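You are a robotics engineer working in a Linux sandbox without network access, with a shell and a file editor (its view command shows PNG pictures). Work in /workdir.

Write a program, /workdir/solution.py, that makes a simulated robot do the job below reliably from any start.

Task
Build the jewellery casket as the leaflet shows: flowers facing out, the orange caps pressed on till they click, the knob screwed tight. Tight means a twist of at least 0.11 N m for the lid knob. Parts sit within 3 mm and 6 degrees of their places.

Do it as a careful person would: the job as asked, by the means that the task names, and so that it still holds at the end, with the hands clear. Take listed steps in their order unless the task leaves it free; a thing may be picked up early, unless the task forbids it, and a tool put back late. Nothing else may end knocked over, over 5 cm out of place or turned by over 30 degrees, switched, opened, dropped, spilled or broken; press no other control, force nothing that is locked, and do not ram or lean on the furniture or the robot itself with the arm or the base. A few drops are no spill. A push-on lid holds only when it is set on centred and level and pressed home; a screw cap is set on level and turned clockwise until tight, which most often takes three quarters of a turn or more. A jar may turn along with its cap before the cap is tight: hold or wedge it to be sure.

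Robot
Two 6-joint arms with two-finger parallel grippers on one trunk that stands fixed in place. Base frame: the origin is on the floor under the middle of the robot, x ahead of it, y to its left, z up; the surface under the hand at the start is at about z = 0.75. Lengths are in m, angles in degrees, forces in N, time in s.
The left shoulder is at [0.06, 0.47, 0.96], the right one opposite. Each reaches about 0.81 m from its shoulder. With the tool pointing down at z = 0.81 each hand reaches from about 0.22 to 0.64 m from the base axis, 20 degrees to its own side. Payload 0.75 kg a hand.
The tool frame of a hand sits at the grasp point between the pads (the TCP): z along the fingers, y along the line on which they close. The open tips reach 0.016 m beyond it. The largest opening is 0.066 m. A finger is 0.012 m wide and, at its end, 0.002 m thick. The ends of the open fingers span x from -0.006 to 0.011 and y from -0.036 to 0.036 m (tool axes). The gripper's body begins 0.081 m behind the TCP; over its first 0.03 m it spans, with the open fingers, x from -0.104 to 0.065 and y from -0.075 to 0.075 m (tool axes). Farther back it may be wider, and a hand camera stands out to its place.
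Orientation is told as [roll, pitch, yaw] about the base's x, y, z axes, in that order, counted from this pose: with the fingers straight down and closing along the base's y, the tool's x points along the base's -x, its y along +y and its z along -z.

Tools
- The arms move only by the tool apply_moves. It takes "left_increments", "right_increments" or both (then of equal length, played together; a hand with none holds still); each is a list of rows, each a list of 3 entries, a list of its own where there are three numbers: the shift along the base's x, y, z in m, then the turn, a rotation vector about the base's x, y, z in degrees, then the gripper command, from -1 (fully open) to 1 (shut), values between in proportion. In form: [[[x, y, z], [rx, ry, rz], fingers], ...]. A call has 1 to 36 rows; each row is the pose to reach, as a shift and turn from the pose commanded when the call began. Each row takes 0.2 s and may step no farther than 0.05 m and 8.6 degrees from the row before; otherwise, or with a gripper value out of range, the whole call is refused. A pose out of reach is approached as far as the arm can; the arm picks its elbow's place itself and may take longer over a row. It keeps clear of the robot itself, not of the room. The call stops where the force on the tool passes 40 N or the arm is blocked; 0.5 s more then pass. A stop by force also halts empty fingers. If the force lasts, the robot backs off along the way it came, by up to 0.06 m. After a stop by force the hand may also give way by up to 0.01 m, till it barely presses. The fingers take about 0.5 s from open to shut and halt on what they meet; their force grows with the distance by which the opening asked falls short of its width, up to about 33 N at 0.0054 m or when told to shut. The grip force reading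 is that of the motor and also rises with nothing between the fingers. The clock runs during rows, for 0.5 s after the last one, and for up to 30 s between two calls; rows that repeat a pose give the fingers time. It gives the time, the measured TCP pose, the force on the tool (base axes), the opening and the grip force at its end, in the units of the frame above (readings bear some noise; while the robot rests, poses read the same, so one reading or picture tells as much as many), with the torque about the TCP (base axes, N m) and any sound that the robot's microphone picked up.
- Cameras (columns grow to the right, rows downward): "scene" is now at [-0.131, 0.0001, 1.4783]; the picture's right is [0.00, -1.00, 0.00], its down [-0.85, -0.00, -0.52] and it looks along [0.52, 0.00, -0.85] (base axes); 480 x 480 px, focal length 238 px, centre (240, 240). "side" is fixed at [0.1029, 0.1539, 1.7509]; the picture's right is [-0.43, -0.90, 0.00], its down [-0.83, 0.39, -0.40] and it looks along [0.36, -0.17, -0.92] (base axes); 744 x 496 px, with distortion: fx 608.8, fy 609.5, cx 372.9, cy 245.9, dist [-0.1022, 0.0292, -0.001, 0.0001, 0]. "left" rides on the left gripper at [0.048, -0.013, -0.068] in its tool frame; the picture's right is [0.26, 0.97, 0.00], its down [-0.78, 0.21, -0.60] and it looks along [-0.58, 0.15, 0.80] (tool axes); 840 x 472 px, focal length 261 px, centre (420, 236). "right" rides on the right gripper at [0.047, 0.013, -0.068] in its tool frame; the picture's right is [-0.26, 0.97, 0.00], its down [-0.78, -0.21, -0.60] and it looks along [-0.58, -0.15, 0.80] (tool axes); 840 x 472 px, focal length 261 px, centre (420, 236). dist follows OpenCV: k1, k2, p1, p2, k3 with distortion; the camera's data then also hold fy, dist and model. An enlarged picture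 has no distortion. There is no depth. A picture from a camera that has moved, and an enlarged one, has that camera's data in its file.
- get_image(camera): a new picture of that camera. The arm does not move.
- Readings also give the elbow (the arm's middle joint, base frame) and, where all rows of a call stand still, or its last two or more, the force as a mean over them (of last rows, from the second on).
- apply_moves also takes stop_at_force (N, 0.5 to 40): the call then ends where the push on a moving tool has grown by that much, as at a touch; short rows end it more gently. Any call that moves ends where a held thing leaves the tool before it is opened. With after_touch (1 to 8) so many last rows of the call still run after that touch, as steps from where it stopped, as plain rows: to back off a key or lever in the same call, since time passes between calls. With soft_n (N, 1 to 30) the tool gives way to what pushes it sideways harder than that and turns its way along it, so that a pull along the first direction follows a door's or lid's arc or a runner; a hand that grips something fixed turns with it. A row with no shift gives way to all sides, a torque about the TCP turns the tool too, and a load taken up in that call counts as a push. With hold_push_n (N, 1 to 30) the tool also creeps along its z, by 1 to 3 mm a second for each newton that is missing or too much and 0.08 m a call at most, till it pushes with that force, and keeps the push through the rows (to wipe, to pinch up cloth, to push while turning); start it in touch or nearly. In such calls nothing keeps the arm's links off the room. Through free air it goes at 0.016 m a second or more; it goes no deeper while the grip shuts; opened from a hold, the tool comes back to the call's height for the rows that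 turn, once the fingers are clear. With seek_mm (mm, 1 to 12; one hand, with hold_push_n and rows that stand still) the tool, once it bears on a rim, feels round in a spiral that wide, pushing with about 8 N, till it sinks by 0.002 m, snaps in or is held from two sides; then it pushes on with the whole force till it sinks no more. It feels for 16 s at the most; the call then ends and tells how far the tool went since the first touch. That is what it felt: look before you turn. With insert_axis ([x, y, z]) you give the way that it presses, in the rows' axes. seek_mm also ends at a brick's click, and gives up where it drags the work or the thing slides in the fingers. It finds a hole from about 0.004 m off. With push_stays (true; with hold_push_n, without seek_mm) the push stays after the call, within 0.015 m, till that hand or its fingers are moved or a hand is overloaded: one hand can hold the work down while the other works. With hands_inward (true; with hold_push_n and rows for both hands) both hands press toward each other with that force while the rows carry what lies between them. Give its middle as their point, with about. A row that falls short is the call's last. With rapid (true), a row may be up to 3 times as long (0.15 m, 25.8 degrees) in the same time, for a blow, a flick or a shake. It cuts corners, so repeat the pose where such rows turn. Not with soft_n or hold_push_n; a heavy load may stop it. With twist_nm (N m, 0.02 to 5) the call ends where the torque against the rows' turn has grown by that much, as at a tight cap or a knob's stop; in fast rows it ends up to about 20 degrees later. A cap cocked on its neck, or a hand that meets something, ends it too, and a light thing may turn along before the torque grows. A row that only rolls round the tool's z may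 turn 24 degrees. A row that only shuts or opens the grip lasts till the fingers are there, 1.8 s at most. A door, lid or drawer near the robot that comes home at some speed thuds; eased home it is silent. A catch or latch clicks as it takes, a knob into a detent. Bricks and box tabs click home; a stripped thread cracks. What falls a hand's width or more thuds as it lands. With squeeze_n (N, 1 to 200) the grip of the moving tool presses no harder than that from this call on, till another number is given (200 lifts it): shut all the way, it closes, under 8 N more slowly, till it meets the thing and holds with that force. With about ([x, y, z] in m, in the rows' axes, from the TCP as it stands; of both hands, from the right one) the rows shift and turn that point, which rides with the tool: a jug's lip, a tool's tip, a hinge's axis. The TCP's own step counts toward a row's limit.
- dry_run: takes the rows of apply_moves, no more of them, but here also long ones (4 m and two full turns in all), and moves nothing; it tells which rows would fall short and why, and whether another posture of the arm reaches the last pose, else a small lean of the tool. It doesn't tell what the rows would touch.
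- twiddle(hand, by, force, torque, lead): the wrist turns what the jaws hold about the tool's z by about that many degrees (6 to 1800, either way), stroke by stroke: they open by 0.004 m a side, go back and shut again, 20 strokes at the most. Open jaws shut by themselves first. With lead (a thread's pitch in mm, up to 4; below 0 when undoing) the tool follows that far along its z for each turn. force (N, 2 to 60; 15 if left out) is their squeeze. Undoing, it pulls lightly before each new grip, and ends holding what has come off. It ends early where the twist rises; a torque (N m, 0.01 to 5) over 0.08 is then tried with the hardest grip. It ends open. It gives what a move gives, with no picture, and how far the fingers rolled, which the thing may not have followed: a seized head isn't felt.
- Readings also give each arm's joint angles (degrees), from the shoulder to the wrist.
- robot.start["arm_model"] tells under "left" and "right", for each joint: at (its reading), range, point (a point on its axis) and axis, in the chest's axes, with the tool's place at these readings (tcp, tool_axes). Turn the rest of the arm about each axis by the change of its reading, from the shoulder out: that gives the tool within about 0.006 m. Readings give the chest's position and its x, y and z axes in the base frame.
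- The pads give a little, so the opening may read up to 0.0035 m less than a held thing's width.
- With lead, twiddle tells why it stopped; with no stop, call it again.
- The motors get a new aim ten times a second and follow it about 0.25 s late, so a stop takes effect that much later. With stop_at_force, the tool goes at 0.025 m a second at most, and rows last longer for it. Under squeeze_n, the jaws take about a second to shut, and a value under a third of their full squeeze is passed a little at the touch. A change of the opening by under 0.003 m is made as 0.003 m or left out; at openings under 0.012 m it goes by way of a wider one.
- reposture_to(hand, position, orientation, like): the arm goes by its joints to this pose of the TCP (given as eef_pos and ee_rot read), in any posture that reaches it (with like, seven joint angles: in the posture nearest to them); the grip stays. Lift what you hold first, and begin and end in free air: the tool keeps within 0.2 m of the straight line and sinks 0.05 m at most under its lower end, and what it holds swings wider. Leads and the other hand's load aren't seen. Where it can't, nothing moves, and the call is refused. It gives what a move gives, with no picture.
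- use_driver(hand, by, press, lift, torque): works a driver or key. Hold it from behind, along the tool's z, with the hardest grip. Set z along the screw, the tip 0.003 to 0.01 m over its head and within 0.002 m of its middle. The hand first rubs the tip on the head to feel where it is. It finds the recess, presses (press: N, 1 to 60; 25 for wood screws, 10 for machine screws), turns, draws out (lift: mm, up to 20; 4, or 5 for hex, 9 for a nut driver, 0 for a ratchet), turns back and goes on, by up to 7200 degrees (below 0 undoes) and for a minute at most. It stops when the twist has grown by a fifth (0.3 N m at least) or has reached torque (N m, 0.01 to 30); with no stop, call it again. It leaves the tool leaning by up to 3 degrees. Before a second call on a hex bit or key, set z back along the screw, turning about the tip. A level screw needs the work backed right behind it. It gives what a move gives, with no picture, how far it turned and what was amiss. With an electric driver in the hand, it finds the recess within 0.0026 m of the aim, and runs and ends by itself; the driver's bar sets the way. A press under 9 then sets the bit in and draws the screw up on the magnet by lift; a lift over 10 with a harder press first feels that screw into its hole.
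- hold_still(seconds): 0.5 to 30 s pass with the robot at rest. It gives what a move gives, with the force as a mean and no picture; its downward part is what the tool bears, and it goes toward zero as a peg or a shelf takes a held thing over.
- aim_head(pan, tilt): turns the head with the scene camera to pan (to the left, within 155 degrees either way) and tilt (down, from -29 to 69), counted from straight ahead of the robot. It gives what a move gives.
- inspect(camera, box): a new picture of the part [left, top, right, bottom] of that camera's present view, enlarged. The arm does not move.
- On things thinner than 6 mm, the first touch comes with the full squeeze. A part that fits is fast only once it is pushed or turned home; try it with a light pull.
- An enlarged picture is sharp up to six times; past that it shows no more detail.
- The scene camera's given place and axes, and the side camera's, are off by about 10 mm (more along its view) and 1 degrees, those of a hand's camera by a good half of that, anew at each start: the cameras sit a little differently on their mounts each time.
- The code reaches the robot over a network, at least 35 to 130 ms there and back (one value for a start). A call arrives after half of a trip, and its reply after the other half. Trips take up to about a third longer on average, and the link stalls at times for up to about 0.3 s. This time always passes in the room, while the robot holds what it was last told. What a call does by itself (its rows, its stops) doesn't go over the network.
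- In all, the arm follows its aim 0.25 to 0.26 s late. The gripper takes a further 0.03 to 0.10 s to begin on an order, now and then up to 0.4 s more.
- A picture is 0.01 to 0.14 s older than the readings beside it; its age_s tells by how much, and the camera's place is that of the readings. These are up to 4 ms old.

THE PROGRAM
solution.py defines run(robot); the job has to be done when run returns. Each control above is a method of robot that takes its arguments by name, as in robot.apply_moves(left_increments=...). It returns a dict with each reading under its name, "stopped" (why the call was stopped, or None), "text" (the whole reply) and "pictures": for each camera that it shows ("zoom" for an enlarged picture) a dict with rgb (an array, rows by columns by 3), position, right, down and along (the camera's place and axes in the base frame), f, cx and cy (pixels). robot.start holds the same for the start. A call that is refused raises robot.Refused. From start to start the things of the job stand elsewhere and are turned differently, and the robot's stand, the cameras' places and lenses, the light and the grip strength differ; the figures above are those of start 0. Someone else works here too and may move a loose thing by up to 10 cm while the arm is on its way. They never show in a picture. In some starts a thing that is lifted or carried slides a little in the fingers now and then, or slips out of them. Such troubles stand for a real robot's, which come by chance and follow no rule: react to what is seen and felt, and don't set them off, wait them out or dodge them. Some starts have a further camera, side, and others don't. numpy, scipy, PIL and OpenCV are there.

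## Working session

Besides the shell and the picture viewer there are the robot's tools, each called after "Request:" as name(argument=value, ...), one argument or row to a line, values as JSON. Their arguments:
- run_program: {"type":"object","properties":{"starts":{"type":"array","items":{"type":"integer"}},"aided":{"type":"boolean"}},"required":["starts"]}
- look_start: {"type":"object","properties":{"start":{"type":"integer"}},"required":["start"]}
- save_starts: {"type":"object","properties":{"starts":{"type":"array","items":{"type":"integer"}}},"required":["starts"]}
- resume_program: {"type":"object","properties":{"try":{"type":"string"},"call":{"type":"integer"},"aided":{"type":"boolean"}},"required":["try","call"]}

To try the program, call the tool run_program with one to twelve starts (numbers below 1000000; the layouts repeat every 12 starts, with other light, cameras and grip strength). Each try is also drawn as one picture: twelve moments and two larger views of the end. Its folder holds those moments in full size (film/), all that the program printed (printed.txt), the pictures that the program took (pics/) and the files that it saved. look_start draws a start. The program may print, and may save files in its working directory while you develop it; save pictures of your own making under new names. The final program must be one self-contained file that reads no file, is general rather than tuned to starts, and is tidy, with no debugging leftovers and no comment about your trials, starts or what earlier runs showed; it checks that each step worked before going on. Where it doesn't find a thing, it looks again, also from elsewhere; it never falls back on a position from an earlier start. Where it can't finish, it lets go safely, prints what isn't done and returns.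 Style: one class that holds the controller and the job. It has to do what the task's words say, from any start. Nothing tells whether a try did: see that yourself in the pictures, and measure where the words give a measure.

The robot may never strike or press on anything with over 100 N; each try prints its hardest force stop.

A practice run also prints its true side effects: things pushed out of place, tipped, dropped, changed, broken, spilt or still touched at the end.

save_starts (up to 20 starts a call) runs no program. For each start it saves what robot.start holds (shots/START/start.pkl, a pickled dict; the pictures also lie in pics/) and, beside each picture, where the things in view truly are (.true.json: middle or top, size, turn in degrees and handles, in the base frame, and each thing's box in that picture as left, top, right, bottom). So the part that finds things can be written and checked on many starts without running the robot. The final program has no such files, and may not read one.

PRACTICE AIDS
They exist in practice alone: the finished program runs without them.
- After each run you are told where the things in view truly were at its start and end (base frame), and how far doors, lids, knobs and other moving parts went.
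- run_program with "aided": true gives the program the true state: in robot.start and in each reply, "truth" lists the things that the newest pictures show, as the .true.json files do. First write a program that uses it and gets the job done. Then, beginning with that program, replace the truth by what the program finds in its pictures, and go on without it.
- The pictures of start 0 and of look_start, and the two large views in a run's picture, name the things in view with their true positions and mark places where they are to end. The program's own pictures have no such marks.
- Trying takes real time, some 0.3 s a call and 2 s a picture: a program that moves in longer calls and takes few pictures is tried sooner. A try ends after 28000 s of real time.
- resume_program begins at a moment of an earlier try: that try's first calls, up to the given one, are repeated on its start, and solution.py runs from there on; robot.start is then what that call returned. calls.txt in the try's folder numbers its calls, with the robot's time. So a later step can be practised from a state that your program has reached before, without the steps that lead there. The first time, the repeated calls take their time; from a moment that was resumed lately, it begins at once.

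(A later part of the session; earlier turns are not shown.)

```bash
cd /workdir/dev; cat src/d_job.py
```

```text
class Unfinished(Exception):
    """The job cannot be carried on."""


class Setback(Exception):
    """A step did not work and has to be tried anew."""


class CasketBuilder:
    """Holds what is believed about the arms and the parts, moves the arms and does the job.

    The arms' readings are a few degrees off, so a Kalman filter keeps the board's place (x, y, z, yaw), the frame's play
    in its jig (x, y, yaw) and both arms' joint offsets, and corrects them with every picture from a hand.
    """

    def __init__(self, robot):
        self.robot, self.rng, self.heard = robot, np.random.default_rng(0), ''
        self.belief = np.r_[480.0, 100, 758, np.zeros(16)]
        self.cov = np.diag(np.r_[12, 12, 3, 1.5, 0.5, 0.5, 0.3, [1.5, 1.5, 1.5, 2.5, 2.5, 3] * 2] ** 2)
        self.arms = [Bag(name=name, side=side, shoulder=pose((60, 470 * side, 960)), slots=np.arange(6) + first, opening=OPEN,
                         trim=np.zeros((3, 6)), aim=None, load=None, seen=np.zeros(6))
                     for name, side, first in (('left', 1, 7), ('right', -1, 13))]
        self.read(robot.start)
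        for arm in self.arms:
            arm.mount = inv(arm.shoulder @ chain(arm.q)[6]) @ self.as_view(robot.start['pictures'][arm.name]).T
        self.things = [Bag(kind=KINDS[name], T=pose((x, y, 0)), seat=None, sure=True) for name, x, y in RACKS]
        self.decoys = []

    # What is believed

    def read(self, reply):
        for arm in self.arms:
            turn = Rotation.from_euler('xyz', reply[arm.name + '_ee_rot'], degrees=True).as_rotvec(degrees=True)
            arm.q = solve(inv(arm.shoulder) @ pose(np.array(reply[arm.name + '_eef_pos']) * 1000, turn) @ DOWN)[0]
            arm.gap = reply[arm.name + '_finger_gap'] * 1000
        self.heard += str(reply.get('heard', ''))
        return reply

    def base(self, arm):
        return inv(pose(self.belief[:3], self.belief[3] * Z)) @ arm.shoulder

    def joints(self, arm):
        return arm.q + self.belief[arm.slots]

    def tool(self, arm):
        return self.base(arm) @ chain(self.joints(arm))[6]

    def frame(self):
        return pose((*self.belief[4:6], 0), self.belief[6] * Z)

    def place(self, thing):
        """A thing's pose; its T counts from the tool that holds it, from the frame once it is fitted, else from the board."""
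        for arm in self.arms:
            if arm.load is thing:
                return self.tool(arm) @ thing.T
        return thing.T if thing.seat is None else self.frame() @ thing.T

    def solids(self, things):
        return [s for thing in things for s in moved(thing.kind.solids, self.place(thing))]

    def resting(self, but=None):
        return [thing for thing in self.things if thing is not but and all(arm.load is not thing for arm in self.arms)]

    def scenery(self, but=None):
        return BOARD + moved(FRAME, self.frame()) + self.solids(self.resting(but))

    def loose(self, kind):
        return [thing for thing in self.resting() if thing.kind is kind and thing.seat is None]

    def free_seats(self, kind):
        return [S for S in kind.seats if not any(t.kind is kind and t.seat is not None and np.allclose(t.seat[:3, 3], S[:3, 3]) for t in self.things)]

    def host(self, kind):
        return next((thing for thing in self.things if thing.kind.name == kind.host), None)

    def target(self, kind, seat):
        """Where a seat truly is, as the part that it is on has some play."""
        host = self.host(kind)
        if host is None:
            return self.frame() @ seat
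        point = np.r_[seat[:2, 3], max(seat[2, 3], CROSS + 10)]
        return self.frame() @ pose((carry(host.T @ inv(host.seat), point) - point) * [1, 1, 0]) @ seat

    # Looking

    @staticmethod
    def as_view(picture):
        image = picture['rgb'].astype(np.float32)
        right, along = unit(np.array([picture['right'], picture['along']], float))
        T = axes(np.array(picture['position']) * 1000, unit(right - along * (right @ along)), along)
        return Bag(image=image, size=np.array(image.shape[1::-1]), f=picture['f'], c=np.array([picture['cx'], picture['cy']]) - 0.5,
                   T=T, up=T[2, :3], gradients={}, hand=[], fingers=[])

    def picture(self, camera, region=None):
        reply = self.robot.get_image(camera=camera) if region is None else self.robot.inspect(camera=camera, box=region)
        view = self.as_view(reply['pictures'][camera if region is None else 'zoom'])
        view.camera = camera
        return view

    def fit(self, view, solids, T, cov, others, enough=0.5, tries=3, spacing=6):
        """The best of a few fits of a body expected at T (camera's axes), or the first that finds enough of its edges."""
        best = None
        for _ in range(tries):
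            found = fit(view, solids, T, cov, others, self.rng, spacing)
            best = found if best is None or found.share > best.share else best
            if best.share >= enough:
                break
        return best

    def overview(self):
        """An enlarged picture of the whole board from the head, with the camera's pose fitted to the board."""
        self.read(self.robot.aim_head(pan=float(np.degrees(np.arctan2(self.belief[1], self.belief[0] + 90))), tilt=52))
        wide, scenery = self.picture('scene'), self.scenery()
        if self.cov[0, 0] > 100:
            self.belief[:4] = self.find_board(wide, scenery)
        site = pose(self.belief[:3], self.belief[3] * Z)
        uv = project(wide, carry(inv(wide.T) @ site, list(product((-230, 160), (-450, 450), (0,)))))
        size = min(np.ptp(uv, axis=0).max(), wide.size.min() - 1)
        corner = np.clip((uv.min(0) + uv.max(0) - size) / 2, 0, wide.size - size - 1)
        view = self.picture('scene', [int(v) for v in (*corner, *(corner.astype(int) + int(size)))])
        T = inv(view.T) @ site
        balance(view, moved(scenery, T))
        found = self.fit(view, scenery, T, spread(12, 1.5) + spread(5, 0.7, inv(T)), [], spacing=4)
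        if found.share < 0.25:
            raise Unfinished('the board was not found')
        view.T = inv(found.T)
        return view

    def find_board(self, view, scenery):
        """The board's x, y, z and yaw at which its colours agree best with the picture's."""
        T = inv(view.T) @ pose(self.belief[:3])
        pixels = lattice(view, 2)
        depth, which, _, colour = cast(view, moved(scenery, T), pixels)
        keep = (which > 0) | ((which == 0) & (self.rng.random(len(which)) < 0.25))
        points = carry(inv(T), rays(view, pixels[keep]) * depth[keep, None])
        wanted = (colour[keep] - colour[keep].mean(0)) @ OPPONENT.T
        colours = cv2.GaussianBlur(view.image @ OPPONENT.T, (0, 0), 1.2)

        def agreement(site):
            uv = project(view, carry(inv(view.T) @ pose(site[:3], site[3] * Z), points))
            seen = colours[tuple(np.clip(uv.round().astype(int), 0, view.size - 1).T[::-1])]
            return (seen * wanted).sum() / np.linalg.norm(seen - seen.mean(0))

        best = max(product(range(340, 660, 12), range(-200, 340, 12), (758,), range(-20, 21, 10)), key=agreement)
        return max((best + np.array(step) for step in product(range(-12, 13, 4), range(-12, 13, 4), (0,), range(-8, 9, 2))), key=agreement)

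    def find_mount(self, arm):
        """Finds where the camera sits on the hand from the outline of the fingers. Tells whether it did."""
        view = self.picture(arm.name)
        view.image, view.up = np.minimum(view.image.max(2, keepdims=True), 140).repeat(3, 2), np.zeros(3)
        fingers, T = finger_solids(arm.gap), inv(arm.mount)
        cov = spread((4, 4, 8), 0.4, arm.mount)
        for _ in range(4):
            found = self.fit(view, fingers[:4], T, cov, moved(fingers[4:], T), 0.8)
            T, cov = found.T, spread((2, 2, 4), 0.3, arm.mount)
        if found.share > 0.55:
            arm.mount = inv(T)
        return found.share > 0.55

    def register(self, view, arm, solids, others, origin):
        """Fits solids that stand at origin() to a hand's picture and corrects the belief. Tells whether they were found."""
        prior = self.belief.copy()

        def expected(belief):
            self.belief = belief
            T = inv(self.tool(arm) @ arm.mount) @ origin()
            self.belief = prior
            return T

        T = expected(prior)
        H = np.array([twist(inv(T) @ expected(prior + step)) for step in np.eye(len(prior)) * 0.01]).T * 100
        cov = H @ self.cov @ H.T + spread(0.05, 0.02)
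        found = self.fit(view, solids, T, cov, moved(others, T @ inv(origin())) + view.hand, 0.45)
        if found.share < 0.3 or found.count < 15:
            return False
        gain, belief = self.cov @ H.T @ inv(cov), prior
        for _ in range(3):
            belief = prior + gain @ (twist(inv(expected(belief)) @ found.T) + H @ (belief - prior))
        self.belief, self.cov = belief, self.cov - gain @ (cov - found.cov) @ gain.T
        return True

    def look(self, arm, but=None, close=False):
        """A picture from a hand, by which the belief is corrected; close: for work on the frame, which may have shifted."""
        self.read(self.robot.hold_still(seconds=0.5))
        view = self.picture(arm.name)
        travelled = min(np.abs(arm.q - arm.seen).max() / 25, 1)
        self.cov[arm.slots, arm.slots] += np.array([0.08, 0.08, 0.1, 0.22, 0.22, 0.22]) ** 2 * (0.08 + travelled)
        arm.seen = arm.q
        T = inv(self.tool(arm) @ arm.mount)
        view.up, view.fingers = T[:3, 2], moved(finger_solids(arm.gap), inv(arm.mount))
        view.hand = view.fingers + (moved(self.solids([arm.load]), T) if arm.load else [])
        known = [t for t in self.resting(but) if t.kind.style == 'plate' or t.seat is not None]
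        fixed, rough = BOARD + moved(FRAME, self.frame()), [Bag(**{**vars(s), 'doubt': 1.0}) for s in self.solids(known)]
        unsure = self.solids([t for t in self.resting() if all(t is not other for other in known)])
        balance(view, moved(fixed + rough + unsure, T) + view.hand)
        view.located = self.register(view, arm, fixed + rough, unsure, lambda: np.eye(4))
        if close:
            self.cov[4:7, 4:7] += np.diag([0.4, 0.4, 0.2]) ** 2
            view.located = self.register(view, arm, FRAME, BOARD + rough + unsure, self.frame)
        view.T = self.tool(arm) @ arm.mount
        return view

    def enlarge(self, view, point, radius):
        """An enlarged part of a view, taken while its camera has not moved, that shows the ball about the point."""
        point = carry(inv(view.T), point)
        half = view.size / view.size[1] * np.clip(radius * view.f / max(point[2], 1), view.size[1] / 10, view.size[1] / 2 - 1)
        corner = np.clip(project(view, point) - half, 0, view.size - 2 * half - 1)
        zoom = self.picture(view.camera, [int(v) for v in (*corner, *(corner + 2 * half))])
        return Bag(**{**vars(view), 'image': zoom.image * view.gain, 'size': zoom.size, 'f': zoom.f, 'c': zoom.c, 'gradients': {}})

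    def measure(self, view, thing, cov, share=0.45):
        """Corrects a thing's pose, which has the spread cov. Tells whether the thing was found."""
        T = inv(view.T) @ self.place(thing)
        others = moved(self.scenery(thing), inv(view.T)) + (view.fingers if any(arm.load is thing for arm in self.arms) else view.hand)
        found = self.fit(view, thing.kind.solids, T, cov, others, 0.6, spacing=3)
        if found.share < share or found.count < 10:
            return False
        thing.T = thing.T @ inv(T) @ found.T
        return True

    # Finding

    @staticmethod
    def middle(thing):
        return carry(thing.T, Z * thing.kind.height / 2)

    @staticmethod
    def ground(view, pixels, height):
        """Where the pixels' rays are so high over the board or, beside it, over the table."""
        ray = rays(view, pixels) @ view.T[:3, :3].T
        on = [view.T[:3, 3] + ray * ((height + z - view.T[2, 3]) / np.minimum(ray[:, 2:], -1e-3)) for z in (0, TABLE)]
        return on[0] if (np.abs(on[0].mean(0)[:2] - [-45, 0]) < [158, 373]).all() else on[1]

    def sight(self, view, kind, but=None):
        """Rough poses of the loose caps, knobs or lids in a view that are not yet known, the likeliest first."""
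        taken = cover(view, moved(self.solids(self.resting(but)) + SURROUNDINGS[1:2], inv(view.T)) + view.hand, 1)
        found = []
        for hull in patches(tinted(view.image, kind.tint) & ~taken, 2):
            points = self.ground(view, hull, 15 if kind.style == 'lid' else kind.height / 2)
            (x, y), sides, yaw = cv2.minAreaRect(np.float32(points[:, :2]))
            if kind.style == 'lid':
                T, size = pose((x, y, 10), Z * (yaw + 90 * (sides[0] > sides[1]))), np.prod(sides) / (143 * 93)
            else:
                T = pose((x, y, points[0, 2] - kind.height / 2))
                size = cv2.contourArea(hull) / cover(view, moved(kind.solids, inv(view.T) @ T)).sum().clip(1)
            if -228 < x < 200 and abs(y) < 480 and 0.3 < size < 2.4:
                found.append((abs(np.log(size)) + 0.5 * (T[2, 3] < 0), T))
        return [T for _, T in sorted(found, key=lambda pair: pair[0])]

    def survey(self):
        """Finds the loose lid, knob and caps from the head."""
        for arm in self.arms:
            self.park(arm)
        view = self.overview()
        self.things = [thing for thing in self.things if thing.kind.style == 'plate' or thing.seat is not None]
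        for kind in (KINDS['lid'], KINDS['knob'], KINDS['cap']):
            fresh = [T for T in self.sight(view, kind) if all(np.linalg.norm(T[:2, 3] - p[:2]) > 12 for p in self.decoys)]
            self.things += [Bag(kind=kind, T=T, seat=None, sure=False) for T in fresh[:len(self.free_seats(kind))]]
            for thing in self.loose(kind):
                if kind.style == 'lid':
                    self.measure(view, thing, spread((4, 4, 3), (4, 4, 3)), 0.3)
                    self.face_lid(view, thing)

    @staticmethod
    def face_lid(view, thing):
        """Turns the lid's pose by half a turn if the pink petals are on its other side."""
        petals = np.array([(-11 + x, y + side, 5) for x in (-5, 0, 5) for y in (-36, 44) for side in (-2, 2)])
        pink = [(sample(view, carry(inv(view.T) @ thing.T, petals * [s, s, 1])) @ [1, -2, 1]).mean() for s in (1, -1)]
        if pink[1] > pink[0]:
            thing.T = thing.T @ pose(turn=180 * Z)

    def orient(self, view, thing):
        """Finds how a cap or the knob lies from an enlarged view. Tells whether it is there; it is sure if one of its ends was seen."""
        kind, middle, camera = thing.kind, self.middle(thing), inv(view.T)
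        others = moved(self.scenery(thing), camera) + view.hand
        toward = unit(view.T[:3, 3] - middle)
        around = [along((0, 0, 0), toward) @ pose(turn=Z * yaw) @ pose(turn=Y * tilt)
                  for tilt, step in ((0, 360), (25, 60), (50, 36), (75, 30)) for yaw in range(0, 360, step)]
< truncated lines 279-539 >
... 28), speed=7, free=False)
        self.check_grip(arm)
        return True

    def examine(self, arm, thing):
        """Looks at a lying cap or knob from one of its ends, to see whether that is the one with the hole."""
        T = self.viewpoint(arm, self.middle(thing), 70, thing.T[:3, 2])
        if T is not None:
            self.visit(arm, T)
            self.locate(arm, thing)

    def release(self, arm, seat=None):
        thing = arm.load
        T = self.place(thing)
        thing.T, thing.seat, arm.load = T if seat is None else inv(self.frame()) @ T, seat, None
        self.grip(arm, thing.kind.width + 14)
        self.move(arm, lifted(self.tool(arm), 45), speed=10)

    def check_grip(self, arm):
        if not self.holds(arm):
            name = arm.load.kind.name
            self.release(arm)
            raise Setback(f'the {name} is not in the hand')

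    def check_load(self, arm, close=True):
        """Looks how the held thing lies in the fingers, and where the frame and the part that it goes onto are."""
        view, thing = self.look(arm, close=close), arm.load
        self.check_grip(arm)
        if close and thing.kind.host:
            self.measure(view, self.host(thing.kind), spread((0.5, 0.7, 0.2), (0.2, 1, 0.3)))
        pads = inv(thing.T) @ pose((3, 0, 13))
        if thing.kind.style == 'barrel':
            view = self.enlarge(view, carry(self.place(thing), Z * thing.kind.height / 2), 1.2 * thing.kind.width)
        if not any(self.measure(view, thing, spread(shift, turn, pads)) for shift, turn in (((1, 0.4, 1), (2.5, 2.5, 1.5)), ((4, 1, 4), (6, 12, 5)))):
            raise Setback(f'the {thing.kind.name} is not seen in the hand')

    def steer(self, arm, T, **more):
        """Moves the held thing to T."""
        return self.move(arm, T @ inv(arm.load.T), **more)

    def sway(self, arm, T, step, force):
        """Aims the held thing at T and works the step's point to and fro along its ways, about its pivot if it has one."""
        q = self.angles(arm, T @ inv(arm.load.T))
        poses, local = chain(q), inv(self.base(arm)) @ T
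        lever = levers(poses, carry(local, step.point)) - (0 if step.pivot is None else levers(poses, carry(local, step.pivot)))
        phase, path = np.arange(1, 10) * np.pi / 3, np.tile(q, (11, 1))
        for way, swings in zip(step.ways, (np.sin(phase), np.cos(phase))):
            torque = lever @ local[:3, :3] @ way
            give = torque / STIFFNESS * [1, 0, 0, 1, 1, 1]
            stroke = 0.4 + force * (0.3 + np.radians(torque / STIFFNESS @ torque))
            path[:9] += np.outer(swings * np.minimum(np.linspace(3, 0.4, 9), 1), give * stroke / np.radians(give @ torque))
        self.play(arm, path, free=False)

    def lower(self, arm, T, step, stride=2.0, patience=3):
        """Lowers the held thing to T, watching the step's point, in strides too short to press hard. Tells whether it got there."""
        stalls = 0
        for _ in range(40):
            left = carry(self.place(arm.load), step.point)[2] - carry(T, step.point)[2]
            self.check_grip(arm)
            if left < 0.7 or stalls > patience:
                return left < 0.7
            aim = lifted(T, max(left - (2.0 if stalls else stride), -0.3))
            if stalls:
                self.sway(arm, aim, step, 1.1 * stalls)
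            else:
                self.steer(arm, aim, speed=3, free=False)
            gained = left - carry(self.place(arm.load), step.point)[2] + carry(T, step.point)[2]
            stalls = 0 if gained > 0.4 * min(left, 2.0 if stalls else stride) else stalls + 1
        return False

    def line_up(self, arm, T, points, height, within):
        """Brings the held thing down to so high over T, with the points on it within so much (its x and y) of their places."""
        for k in range(5):
            miss = (carry(self.place(arm.load), points) - carry(T, points)) @ T[:3, :3]
            over = miss[:, 2].min()
            if (np.abs(miss[:, :2]) < np.add(within, 0.1 * k)).all() and over < height + 2.2:
                return
            self.steer(arm, lifted(T, height + max(over - height - 3, 0) / 2), speed=4)

    def enter(self, arm, seat, mouth, within, *steps):
        """Leads the held thing into an opening that it meets at the pose mouth, and on by the steps; all count from the seat."""
        kind, points = arm.load.kind, [step.point for step in steps]
        for attempt in range(6):
            self.steer(arm, lifted(self.target(kind, seat) @ mouth, 7), speed=5)
            self.check_load(arm)
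            T = self.target(kind, seat) @ pose(self.rng.normal(0, 0.1 * attempt, 3) * [1, 1, 0])
            self.line_up(arm, T @ mouth, points, 2, within)
            if all(self.lower(arm, T @ step.T, step) for step in steps):
                self.check_load(arm)
                if (carry(self.place(arm.load), points) - carry(T @ steps[-1].T, points))[:, 2].max() < 2:
                    return
            self.steer(arm, lifted(self.place(arm.load), 12), speed=5, free=False)
        raise Setback(f'the {kind.name} does not go in')

    def set_down(self, arm, T):
        """Puts the held thing down on the board."""
        thing = arm.load
        self.visit(arm, lifted(T, 30) @ inv(thing.T))
        self.check_load(arm, close=False)
        self.steer(arm, lifted(T, 7), speed=8)
        self.steer(arm, lifted(T, 3))
        self.lower(arm, lifted(T, -2), stage(np.eye(4)), patience=0)
        self.release(arm)
        if thing.kind.style == 'barrel':
            middle, axis = self.middle(thing), thing.T[:3, 2]
            thing.T = grounded(thing.kind, along(middle, Z if axis[2] > 0.9 else unit(axis * [1, 1, 0])) @ pose(-Z * thing.kind.height / 2))
        else:
            thing.T = pose(thing.T[:3, 3] * [1, 1, 0], Z * np.degrees(np.arctan2(thing.T[1, 0], thing.T[0, 0])))

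    # Fitting

    def slide_in(self, arm, seat, drop):
        """Slides the held plate into its seat, one lower corner ahead of the other."""
        kind = arm.load.kind
        end = np.sign(inv(arm.load.T)[1, 0])
        first, second = Y * end * kind.half, -Y * end * kind.half

        def at(height, slant=0, inward=0):
            return pose((0, -end * inward, height - FLOOR)) @ about(first, -X * end * np.degrees(slant / kind.half / 2))

        def sink(height, stride):
            if not self.lower(arm, self.target(kind, seat) @ at(height), stage(np.eye(4), ways=(X, Y)), stride):
                raise Setback(f'the {kind.name} is stuck')

        self.visit(arm, self.target(kind, seat) @ at(RIM + 22, 5, 1.2) @ inv(arm.load.T))
        self.check_load(arm)
        if kind.painted:
            self.enter(arm, seat, at(RIM, 5, 1.2), (0.3, 0.6), stage(at(RIM - 3, 5, 1.2), first), stage(at(RIM - 8, 5, -0.8), second, pivot=first))
        else:
            self.enter(arm, seat, at(RIM, 3, 1.5), (0.8, 0.8), stage(at(RIM - 2, 3, 1.5), first, (Y,)), stage(at(RIM - 6, 3, -0.5), second, (Y,)))
        if kind.name == 'long divider':
            sink(RAIL + 12, 7)
            first, second = first * 0.87, second * 0.87
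            self.enter(arm, seat, at(RAIL, 2.5), (0.3, 1), stage(at(RAIL - 2.5, 2.5), first), stage(at(FLOOR + 1), second, pivot=first))
        elif kind.name == 'short divider':
            self.line_up(arm, self.target(kind, seat) @ at(SHELF), [np.zeros(3)], 2, 0.4)
            sink(SHELF - 4, 2)
            sink(CROSS + 10, 5)
            self.enter(arm, seat, at(CROSS), (0.35, 0.35), stage(at(CROSS - 5), ways=(X, Y)))
        sink(FLOOR + drop + 7, 6)
        self.lower(arm, self.target(kind, seat) @ at(FLOOR + drop), stage(np.eye(4)), 3, 1)

    def press(self, arm, point, forces):
        """Presses the point of the tool straight down with one force after the other until a snap is heard, and eases off."""
        start, last = self.tool(arm), 0
        for force in (*forces, -4):
            if force > 0 and 'snap' in self.heard:
                continue
            q = self.angles(arm, lifted(start, min(carry(self.tool(arm), point)[2] - carry(start, point)[2], 0)))
            give = levers(chain(q), carry(chain(q)[6], point)) @ -Z / STIFFNESS
            stopped = self.play(arm, [q] * 4, push=np.outer(np.interp(range(4), (-1, 2), (last, force)), give), free=False)['stopped']
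            last = force
            if stopped:
                break

    def set_on(self, arm, seat):
        """Sets the held cap or knob on its pin."""
        kind = arm.load.kind
        self.visit(arm, lifted(self.target(kind, seat), PIN + 18) @ inv(arm.load.T))
        self.check_load(arm)
        for _ in range(4):
            self.steer(arm, lifted(self.target(kind, seat), PIN + 6), speed=5)
            self.check_load(arm)
            T = self.target(kind, seat)
            self.line_up(arm, lifted(T, PIN), [np.zeros(3)], 1.5, 0.7)
            self.steer(arm, lifted(T, 3), speed=2.5, free=False)
            for force in (0.4, 0.7, 0):
                miss = self.place(arm.load)[:3, 3] - T[:3, 3]
                if np.hypot(*miss[:2]) < 2 and miss[2] < PIN - 2:
                    return
                if force:
                    self.sway(arm, lifted(T, 3.5), stage(T, ways=(X, Y)), force)
        raise Setback(f'the {kind.name} does not go on')

    def press_on(self, arm, seat):
        """Sets the held cap on its peg and presses until it clicks."""
        self.heard = ''
        self.set_on(arm, seat)
        self.press(arm, arm.load.T[:3, 3], range(8, 35, 4))

    def lay_in(self, arm, seat):
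        """Lays the held lid between the panels."""
        kind = arm.load.kind
        self.visit(arm, lifted(self.target(kind, seat), 45) @ inv(arm.load.T))
        self.check_load(arm)
        corners = [(x, y, 0) for x in (-40, 40) for y in (-65, 65)]
        self.enter(arm, seat, pose(Z * (RIM - SHELF)), 0.6, *[stage(pose(Z * 2), point, (X, Y)) for point in [np.zeros(3)] + corners])
        self.lower(arm, self.target(kind, seat), stage(np.eye(4)), patience=0)

    def sweeps(self, arm, knob, grip):
        """For each start round the knob's axis, the grips through which the arm can turn it clockwise from there."""
        grips = np.array([pose(turn=-Z * angle) @ grip for angle in range(0, 360, STROKE_STEP)])
        tools = self.place(knob) @ grips
        balls, solids = hand_balls(knob.kind.width + 22, arm.mount[:3, 3]), self.scenery(knob) + SURROUNDINGS
        able = [cost < 7 and clearance(carry_balls(T, balls), solids) > 2 for T, cost in zip(tools, self.strain(arm, tools))]
        return [np.roll(grips, -k, 0)[:np.argmin([*np.roll(able, -k)[:18], False])] for k in range(len(grips))]

    def turn(self, arm, T, grips, rows=2):
        """Turns the gripped knob, which is at T, through the grips until it resists. Tells by how much, and whether it did resist."""
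        tools = [T @ grips[0]] + [about(T[:3, 3], -Z * STROKE_STEP * k / rows) @ T @ grips[0] for k in range(1, rows * (len(grips) - 1) + 1)]
        stopped = self.play(arm, self.angles(arm, np.array(tools[1:])), free=False, twist_nm=TWIST)['stopped']
        return STROKE_STEP / rows * np.argmax([np.trace(self.tool(arm)[:3, :3].T @ tool[:3, :3]) for tool in tools]), bool(stopped)

    def screw_on(self, arm, seat):
        """Sets the held knob on its stud and gives it its first turn."""
        self.set_on(arm, seat)
        self.grip(arm, SHUT, squeeze_n=SQUEEZE)
        grips = self.sweeps(arm, arm.load, inv(arm.load.T))[0]
        if len(grips) > 1:
            self.turn(arm, lifted(self.target(arm.load.kind, seat), 3.5), grips[:9])

    def tighten(self, knob):
        """Turns the knob stroke by stroke until it twice resists the twist."""
        kind, wide = knob.kind, knob.kind.width + 22
        ways = [(arm, grips, len(grips) - lean / 12) for arm in self.arms for lean in range(0, 56, 5)
                for grips in self.sweeps(arm, knob, pinch(Z * kind.height / 2, 3, 0, lean))]
        arm, grips, _ = max(ways, key=lambda way: way[2])
        self.visit(arm, lifted(self.place(knob) @ grips[0], 30), wide)
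        total, resisted = 0, False
        while total < 3000:
            view = self.look(arm, knob, close=True)
            self.measure(view, self.host(kind), spread((0.5, 0.7, 0.2), (0.2, 1, 0.3)))
            T = lifted(self.target(kind, knob.seat), max(4 - total / 360, 0))
            self.settle(arm, T @ grips[0], 1.6, speed=6)
            self.grip(arm, SHUT, squeeze_n=SQUEEZE)
            angle, stopped = self.turn(arm, T, grips[:3] if resisted else grips, 6 if resisted else 2)
            self.grip(arm, wide)
            if resisted and stopped:
                return arm, T, grips
            total, resisted = total + angle, stopped
            self.play(arm, self.angles(arm, T @ grips[[*range(int(angle / STROKE_STEP), -1, -1), 0]]))

    def seated(self, arm, thing):
        """Tells whether a thing that was just let go is seen to be in its seat."""
        thing.T = thing.seat.copy()
        found = self.measure(self.look(arm, thing, close=True), thing, spread((0.7, 1, 2), (1, 1.5, 0.4)))
        miss = twist(inv(thing.seat) @ thing.T)
        thing.T = lifted(thing.T, max(-miss[2], 0))
        return found and np.abs(miss[:2]).max() < 2.5 and miss[2] < 3 and np.abs(miss[3:]).max() < 4.5

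    # The job

    def prepare(self):
        self.survey()
        for arm in self.arms:
            for distance in (190, 150, 170):
                self.visit(arm, self.viewpoint(arm, np.array([-20, 70 * arm.side, 20]), distance))
                if self.find_mount(arm) and self.look(arm).located:
                    break
            else:
                raise Unfinished(f'the {arm.name} camera could not be calibrated')

    def fit_part(self, kind, seat):
        """Brings a part of a kind to the seat."""
        for _ in range(12):
            leg = self.best_leg(kind, seat)
            if leg is None:
                break
            if not self.pick(leg):
                continue
            if leg.seat is None:
                self.set_down(leg.arm, leg.to)
                continue
            if kind.style == 'plate':
                self.slide_in(leg.arm, leg.seat, leg.drop)
            else:
                {'cap': self.press_on, 'lid': self.lay_in, 'knob': self.screw_on}[kind.name](leg.arm, leg.seat)
            self.release(leg.arm, leg.seat)
            if self.seated(leg.arm, leg.thing):
                return
            break
        raise Unfinished(f'a {kind.name} is not fitted')

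    def build(self):
        for kind in KINDS.values():
            if kind.style != 'plate' and self.free_seats(kind):
                self.survey()
            while self.free_seats(kind):
                legs = [(self.best_leg(kind, seat), seat) for seat in self.free_seats(kind)]
                self.fit_part(kind, max(legs, key=lambda pair: pair[0].cost if pair[0] else 0)[1])


def run(robot):
    builder = CasketBuilder(robot)
    builder.prepare()
    builder.build()
```

```bash
cd /workdir/dev; sed -n 272,545p src/d_job.py
```

```text
    def orient(self, view, thing):
        """Finds how a cap or the knob lies from an enlarged view. Tells whether it is there; it is sure if one of its ends was seen."""
        kind, middle, camera = thing.kind, self.middle(thing), inv(view.T)
        others = moved(self.scenery(thing), camera) + view.hand
        toward = unit(view.T[:3, 3] - middle)
        around = [along((0, 0, 0), toward) @ pose(turn=Z * yaw) @ pose(turn=Y * tilt)
                  for tilt, step in ((0, 360), (25, 60), (50, 36), (75, 30)) for yaw in range(0, 360, step)]
        fits = []
        for axis in [thing.T[:3, 2] * np.sign(thing.T[:3, 2] @ toward)] + [T[:3, 2] for T in around]:
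            T = along(middle, axis) @ pose(-Z * kind.height / 2)
            cov = spread((2, 2, 1), (9, 9, 0.1) if fits else (2, 2, 0.1), inv(T) @ pose(middle))
            fits.append(self.fit(view, kind.solids, camera @ T, cov, others, tries=1 if fits else 2, enough=0.75, spacing=4))
            if fits[0].share > 0.75:
                break
        best = max(fits, key=lambda found: found.share)
        if best.share < 0.5:
            return False
        ring = np.array([(np.cos(a), np.sin(a), 0) for a in np.arange(24) * np.pi / 12])
        inner, outer = (np.median(sample(view, carry(best.T, ring * r + Z * kind.height)).max(1)) for r in (0.6 * kind.bore, 0.8 * kind.rim))
        T = view.T @ best.T
        thing.sure = T[:3, 2] @ toward > 0.45
        axis = T[:3, 2] * (-1 if (inner < 0.75 * outer if thing.sure else T[:3, 2] @ thing.T[:3, 2] < 0) else 1)
        thing.T = along(carry(T, Z * kind.height / 2), Z if axis[2] > 0.985 else axis) @ pose(-Z * kind.height / 2)
        return True

    def locate(self, arm, thing):
        """Looks for a loose thing from the hand, near where it is believed to be."""
        view, kind = self.look(arm, thing), thing.kind
        if kind.style == 'plate':
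            found = self.measure(view, thing, spread((2, 3, 0.3), (0.1, 1, 1.5)))
        else:
            near = sorted(self.sight(view, kind, thing), key=lambda T: np.linalg.norm(T[:2, 3] - self.middle(thing)[:2]))
            if kind.style == 'lid':
                found = self.measure(view, thing, spread((4, 4, 3), (4, 4, 2)))
                self.face_lid(view, thing)
            elif near:
                thing.T = pose((near[0][:3, 3] - self.middle(thing)) * [1, 1, 0]) @ thing.T
                found = self.orient(self.enlarge(view, self.middle(thing), 1.3 * kind.width), thing)
            else:
                found = False
        if not found:
            raise Setback(f'the {kind.name} is not where it was')

    # Moving

    def play(self, arm, path, opening=None, push=None, free=True, **options):
        """Leads the joints along a path, allowing for their sag and friction; push adds to the angles asked for."""
        arm.opening = arm.opening if opening is None else opening
        at, side, run, aims = self.joints(arm), np.zeros(6, int), np.zeros(6), []
        for k, q in enumerate(path):
            way = np.sign(q - at).astype(int)
            goes = (np.abs(q - at) > 0.03 + 0.15 * FRICTION) | ((way == side) & (way != 0))
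            run = np.where(goes, np.abs(q - at) + run * (way == side), run)
            at, side = np.where(goes, q, at), np.where(goes, way, side)
            bent = sag(at)
            asked = at - self.belief[arm.slots] - bent + (FRICTION + 0.47 * np.abs(bent)) * side + arm.trim[side, range(6)]
            aims += between(aims[-1] if aims else arm.aim, arm.shoulder @ chain(asked + (0 if push is None else push[k]))[6], 48, 8.4)
        for first in range(0, len(aims), 36):
            rows = [[((T[:3, 3] - arm.aim[:3, 3]) / 1000).tolist(), twist(T @ inv(arm.aim))[3:].tolist(), 1 - 2 * arm.opening / OPEN]
                    for T in aims[first:first + 36]]
            reply = self.read(self.robot.apply_moves(**{arm.name + '_increments': rows}, **options))
            arm.aim = aims[first + len(rows) - 1]
            if reply['stopped']:
                self.restart(arm, chain(arm.q)[6])
                return reply
        if free:
            arm.trim[side, range(6)] += 0.15 * np.clip(at - self.joints(arm), -0.5, 0.5) * (run > 0.1)
        return reply

    def restart(self, arm, T):
        """Sends the arm to a pose from its shoulder, as it reads, so that it is known what the arm was last asked for."""
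        arm.aim = arm.shoulder @ T
        turn = Rotation.from_matrix((arm.aim @ DOWN)[:3, :3]).as_euler('xyz', degrees=True)
        self.read(self.robot.reposture_to(hand=arm.name, position=(arm.aim[:3, 3] / 1000).tolist(), orientation=turn.tolist()))

    def angles(self, arm, T):
        return solve(inv(self.base(arm)) @ T)[0]

    def strain(self, arm, tools):
        return strain(inv(self.base(arm)) @ tools, self.belief[arm.slots])

    def move(self, arm, T, speed=12, hold=1, **more):
        """Moves the tool straight to T, by about speed mm a row."""
        start = self.tool(arm)
        count = steps(start, T, speed, 3.5)
        shares = list(ease(np.arange(1, count + 1) / count)) + [1] * hold
        return self.play(arm, [self.angles(arm, blend(start, T, s)) for s in shares], **more)

    def settle(self, arm, T, within=1.0, tries=3, **more):
        """Moves the tool to T and corrects until the readings put the fingertips within so many mm of it."""
        for _ in range(tries):
            self.move(arm, T, **more)
            tips = [(x, 0, 16) for x in (-40, 40)]
            if np.abs((carry(self.tool(arm), tips) - carry(T, tips)) * [1, 1, 0.6]).max() < within:
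                break

    def bulk(self, arm, opening):
        balls = hand_balls(opening, arm.mount[:3, 3])
        return np.vstack([balls, carry_balls(arm.load.T, arm.load.kind.balls)]) if arm.load else balls

    def travel(self, arm, goal, opening=None):
        """Swings the arm to the joint angles goal, raising its shoulder on the way as far as is needed to keep clear."""
        start, base = self.joints(arm), self.base(arm)
        balls, solids = self.bulk(arm, max(arm.gap, opening or 0)), self.scenery() + SURROUNDINGS
        t = np.linspace(0, 1, 41)
        best = None
        for lift in (0, 4, 8, 13, 19, 26):
            path = start + np.outer(ease(t * 1.4 - 0.2) if lift else t, goal - start)
            path[:, 1] -= lift * ease(t * 4) * ease(4 - t * 4)
            poses = [base @ chain(q)[6] for q in path]
            room = np.array([clearance(carry_balls(T, balls), solids) for T in poses])
            spare = (room - np.minimum(np.minimum(room[0] + 100 * t, room[-1] + 100 * (1 - t)) - 3, 25)).min()
            if best is None or spare > best[0]:
                best = spare, path, poses
            if spare > 0:
                break
        _, path, poses = best
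        strides = np.abs([twist(inv(a) @ b) for a, b in zip(poses, poses[1:])]).reshape(-1, 2, 3)
        clock = np.r_[0, np.maximum((np.linalg.norm(strides, axis=2) / [28, 6]).max(1), np.abs(np.diff(path, axis=0)).max(1) / 9).cumsum()]
        count = int(np.ceil(clock[-1])) + 3
        pace = np.minimum(np.minimum(np.arange(1, count + 1) / 2, np.arange(count, 0, -1) / 3.5), 1).cumsum()
        rows = np.array([np.interp(pace / pace[-1] * clock[-1], clock, column) for column in path.T]).T
        self.play(arm, [*rows, goal], opening)

    def park(self, arm):
        rest = np.array([25 * arm.side, -35, 125, 0, 85, 0])
        if arm.aim is None:
            self.restart(arm, chain(rest)[6])
        elif np.abs(self.joints(arm) - rest).max() > 8:
            self.travel(arm, rest)

    def visit(self, arm, T, opening=None):
        """Brings the tool to T from wherever it is, with the other arm out of the way."""
        self.park(self.arms[arm.side > 0])
        self.travel(arm, self.angles(arm, T), opening)

    def grip(self, arm, opening, **options):
        arm.opening = opening
        return self.read(self.robot.apply_moves(**{arm.name + '_increments': [[[0, 0, 0], [0, 0, 0], 1 - 2 * opening / OPEN]] * 2}, **options))

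    def viewpoint(self, arm, point, distance, way=None):
        """A tool pose that suits the arm and from which its camera sees the point, if possible along the way (or against it)."""
        tools = np.array([pinch(point, 0, yaw, lean) @ pose((-15, 0, 16 - distance)) for yaw in range(0, 360, 20) for lean in range(-30, 61, 10)])
        sight = unit(point - (tools @ arm.mount)[:, :3, 3])
        costs = self.strain(arm, tools) + (12 * (1 + sight[:, 2]) if way is None else 12 * (1 - np.abs(sight @ way)))
        balls, solids = self.bulk(arm, OPEN), self.scenery() + SURROUNDINGS
        for k in np.argsort(costs):
            if np.isfinite(costs[k]) and clearance(carry_balls(tools[k], balls), solids) > 18:
                return tools[k]
        return None

    # Planning

    def grip_costs(self, arm, kind):
        """What speaks against each grip of a part, the more if the hand's camera cannot see a plate's near end."""
        if kind.style != 'plate':
            return kind.costs
        view = Bag(f=261, c=np.array([420, 236]), up=Z)
        ends = [carry(inv(G @ arm.mount), [(0, np.sign(G[1, 0]) * kind.half, z) for z in (0, kind.height)]) for G in kind.grips]
        uv = project(view, np.vstack(ends))
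        hidden = (uv[:, 1] < 12) | (cast(view, moved(finger_solids(5), inv(arm.mount)), uv + [0, 10])[1] >= 0)
        return kind.costs + hidden.reshape(-1, 2) @ [2.5, 0.7]

    def spots(self, thing):
        """Poses on the board in which the thing could be set down to be taken up anew."""
        kind, solids, poses = thing.kind, self.scenery(thing)[1:], []
        for x, y in product((-165, -135, -105), range(-270, 151, 35)):
            for yaw in range(0, 360, 360 if kind.tilts else 30):
                T = pose((x, y, 0), Z * yaw)
                if carry(T, kind.corners)[:, 0].min() > -195 and clearance(carry_balls(T, kind.balls), solids) > 14:
                    poses.append(T)
                    poses += [grounded(kind, T @ pose(turn=Z * way) @ pose(turn=Y * tilt)) for tilt in kind.tilts for way in range(0, 360, 30)]
        return poses

    def stances(self, kind, poses, rises):
        """All ways in which an arm can hold a part at the poses and so much higher, as far as its reach and the table allow."""
        big = hand_balls(OPEN, self.arms[0].mount[:3, 3])
        big = big[big[:, 3] > 14]
        upward = np.einsum('pi,gij->pgj', poses[:, 2], kind.grips)
        at, grip = np.nonzero((upward[..., 2] < -0.45) & (np.abs(upward[..., 1]) < 0.2))
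        clear = (upward[at, grip, :3] @ big[:, :3].T + upward[at, grip, 3:] - big[:, 3]).min(1) > TABLE
        at, grip = at[clear], grip[clear]
        tools = poses[at] @ kind.grips[grip]
        raised = tools + np.outer(rises[at], pose(Z) - np.eye(4)).reshape(-1, 4, 4)
        cost = np.array([self.strain(arm, tools) + self.strain(arm, raised) + self.grip_costs(arm, kind)[grip]
                         for arm in self.arms]) / 2
        arm, k = np.nonzero(np.isfinite(cost))
        return Bag(arm=arm, at=at[k], tool=tools[k], cost=cost[arm, k], hold=2 * kind.classes[grip[k]] + arm)

    def plan(self, thing, seat, spots=()):
        """The next leg on a thing's best way to its seat, if need be over spots where it is put down and taken anew.

        A plate may be let go a little above its seat, to slide the rest of the way.
        """
        kind = thing.kind
        turns = (0, 180) if kind.style == 'plate' and not kind.painted else (0,)
        goals = [(seat @ pose(turn=Z * turn), drop) for turn in turns for drop in ((0, 5, 10) if kind.style == 'plate' else (0,))]
        poses = np.array([thing.T] + [lifted(self.target(kind, S), drop) for S, drop in goals] + list(spots))
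        tolls = np.r_[np.inf, [drop / 3 for _, drop in goals], [3] * len(spots)]
        is_goal = (np.arange(len(poses)) > 0) & (np.arange(len(poses)) <= len(goals))
        ways = self.stances(kind, poses, np.where(is_goal & (kind.style == 'plate'), 65, 30))
        solids = moved(BOARD[:1] + SURROUNDINGS[:1], pose(-4 * Z)) + self.scenery(thing)[1:] + SURROUNDINGS[1:]
        balls, checked = [hand_balls(kind.width + 14, arm.mount[:3, 3]) for arm in self.arms], set()
        while True:
            value = np.where(is_goal, 0, np.inf)
            for _ in range(4 if len(spots) else 1):
                arrive = ways.cost + (value + tolls)[ways.at]
                leave = ways.cost + least(ways.hold, arrive, 2 * len(kind.grips))[ways.hold]
                value = np.where(is_goal, 0, least(ways.at, leave, len(poses)))
            if not np.isfinite(value[0]):
                return None
            route, here = [], 0
            while not is_goal[here] and len(route) < 8:
                route.append(np.where(ways.at == here, leave, np.inf).argmin())
                route.append(np.where(ways.hold == ways.hold[route[-1]], arrive, np.inf).argmin())
                here = ways.at[route[-1]]
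            if checked.issuperset(route):
                grip, stop = inv(thing.T) @ ways.tool[route[0]], ways.at[route[1]]
                S, drop = goals[stop - 1] if is_goal[stop] else (None, 0)
                to = ways.tool[route[1]] @ inv(grip)
                return Bag(thing=thing, arm=self.arms[ways.arm[route[0]]], grip=grip, to=to, drop=drop, cost=value[0],
                           seat=None if S is None else S @ inv(poses[stop]) @ to)
            for k in set(route) - checked:
                room = clearance(carry_balls(ways.tool[k], balls[ways.arm[k]]), solids)
                ways.cost[k] += np.inf if room < 1.5 else (max(6 - room, 0) / 3) ** 2
                checked.add(k)

    def best_leg(self, kind, seat):
        legs = [leg for leg in (self.plan(thing, seat) for thing in self.loose(kind)) if leg]
        if min([leg.cost for leg in legs], default=np.inf) > 5:
            legs = [leg for leg in (self.plan(thing, seat, self.spots(thing)) for thing in self.loose(kind)) if leg]
        return min(legs, key=lambda leg: leg.cost, default=None)

    # Handling

    @staticmethod
    def holds(arm):
        return max(arm.load.kind.width - 5.5, 1.5) < arm.gap < arm.load.kind.width + 3

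    def pick(self, leg):
        """Takes a thing up, unless it turns out to lie otherwise than the leg was planned for. Tells whether it did."""
        arm, thing, kind, planned = leg.arm, leg.thing, leg.thing.kind, leg.thing.T

        def grip():
            if kind.style == 'barrel':
                return pose(self.middle(thing) - carry(planned, Z * kind.height / 2)) @ planned @ leg.grip
            return thing.T @ leg.grip

        self.visit(arm, lifted(grip(), 45), OPEN)
        self.locate(arm, thing)
        change = np.abs(twist(inv(planned) @ thing.T))
        if not thing.sure and kind.style == 'barrel':
            self.examine(arm, thing)
            return False
        if np.linalg.norm(self.middle(thing) - carry(planned, Z * kind.height / 2)) > 8 or planned[:3, 2] @ thing.T[:3, 2] < 0.99 or (
                kind.style != 'barrel' and change[5] > 8):
            return False
        self.move(arm, lifted(grip(), 24), opening=kind.width + 24)
        close = spread((1, 1, 0.6), (1, 1, 0.5) if kind.style == 'lid' else (0.2, 0.5, 0.5))
        if not self.measure(self.look(arm, thing), thing, close):
            raise Setback(f'the {kind.name} is not where it was')
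        self.move(arm, lifted(grip(), 8), opening=kind.width + 14)
        self.settle(arm, grip(), speed=4)
        self.grip(arm, SHUT)
        self.measure(self.look(arm, thing), thing, spread((1.5, 0.7, 0.3), (0.15, 3, 1.5)) if kind.style == 'plate' else spread(1, 2))
        thing.T, arm.load = inv(self.tool(arm)) @ thing.T, thing
        self.check_grip(arm)
        self.move(arm, lifted(self.tool(arm), 28), speed=7, free=False)
        self.check_grip(arm)
        return True

    def examine(self, arm, thing):
        """Looks at a lying cap or knob from one of its ends, to see whether that is the one with the hole."""
        T = self.viewpoint(arm, self.middle(thing), 70, thing.T[:3, 2])
```

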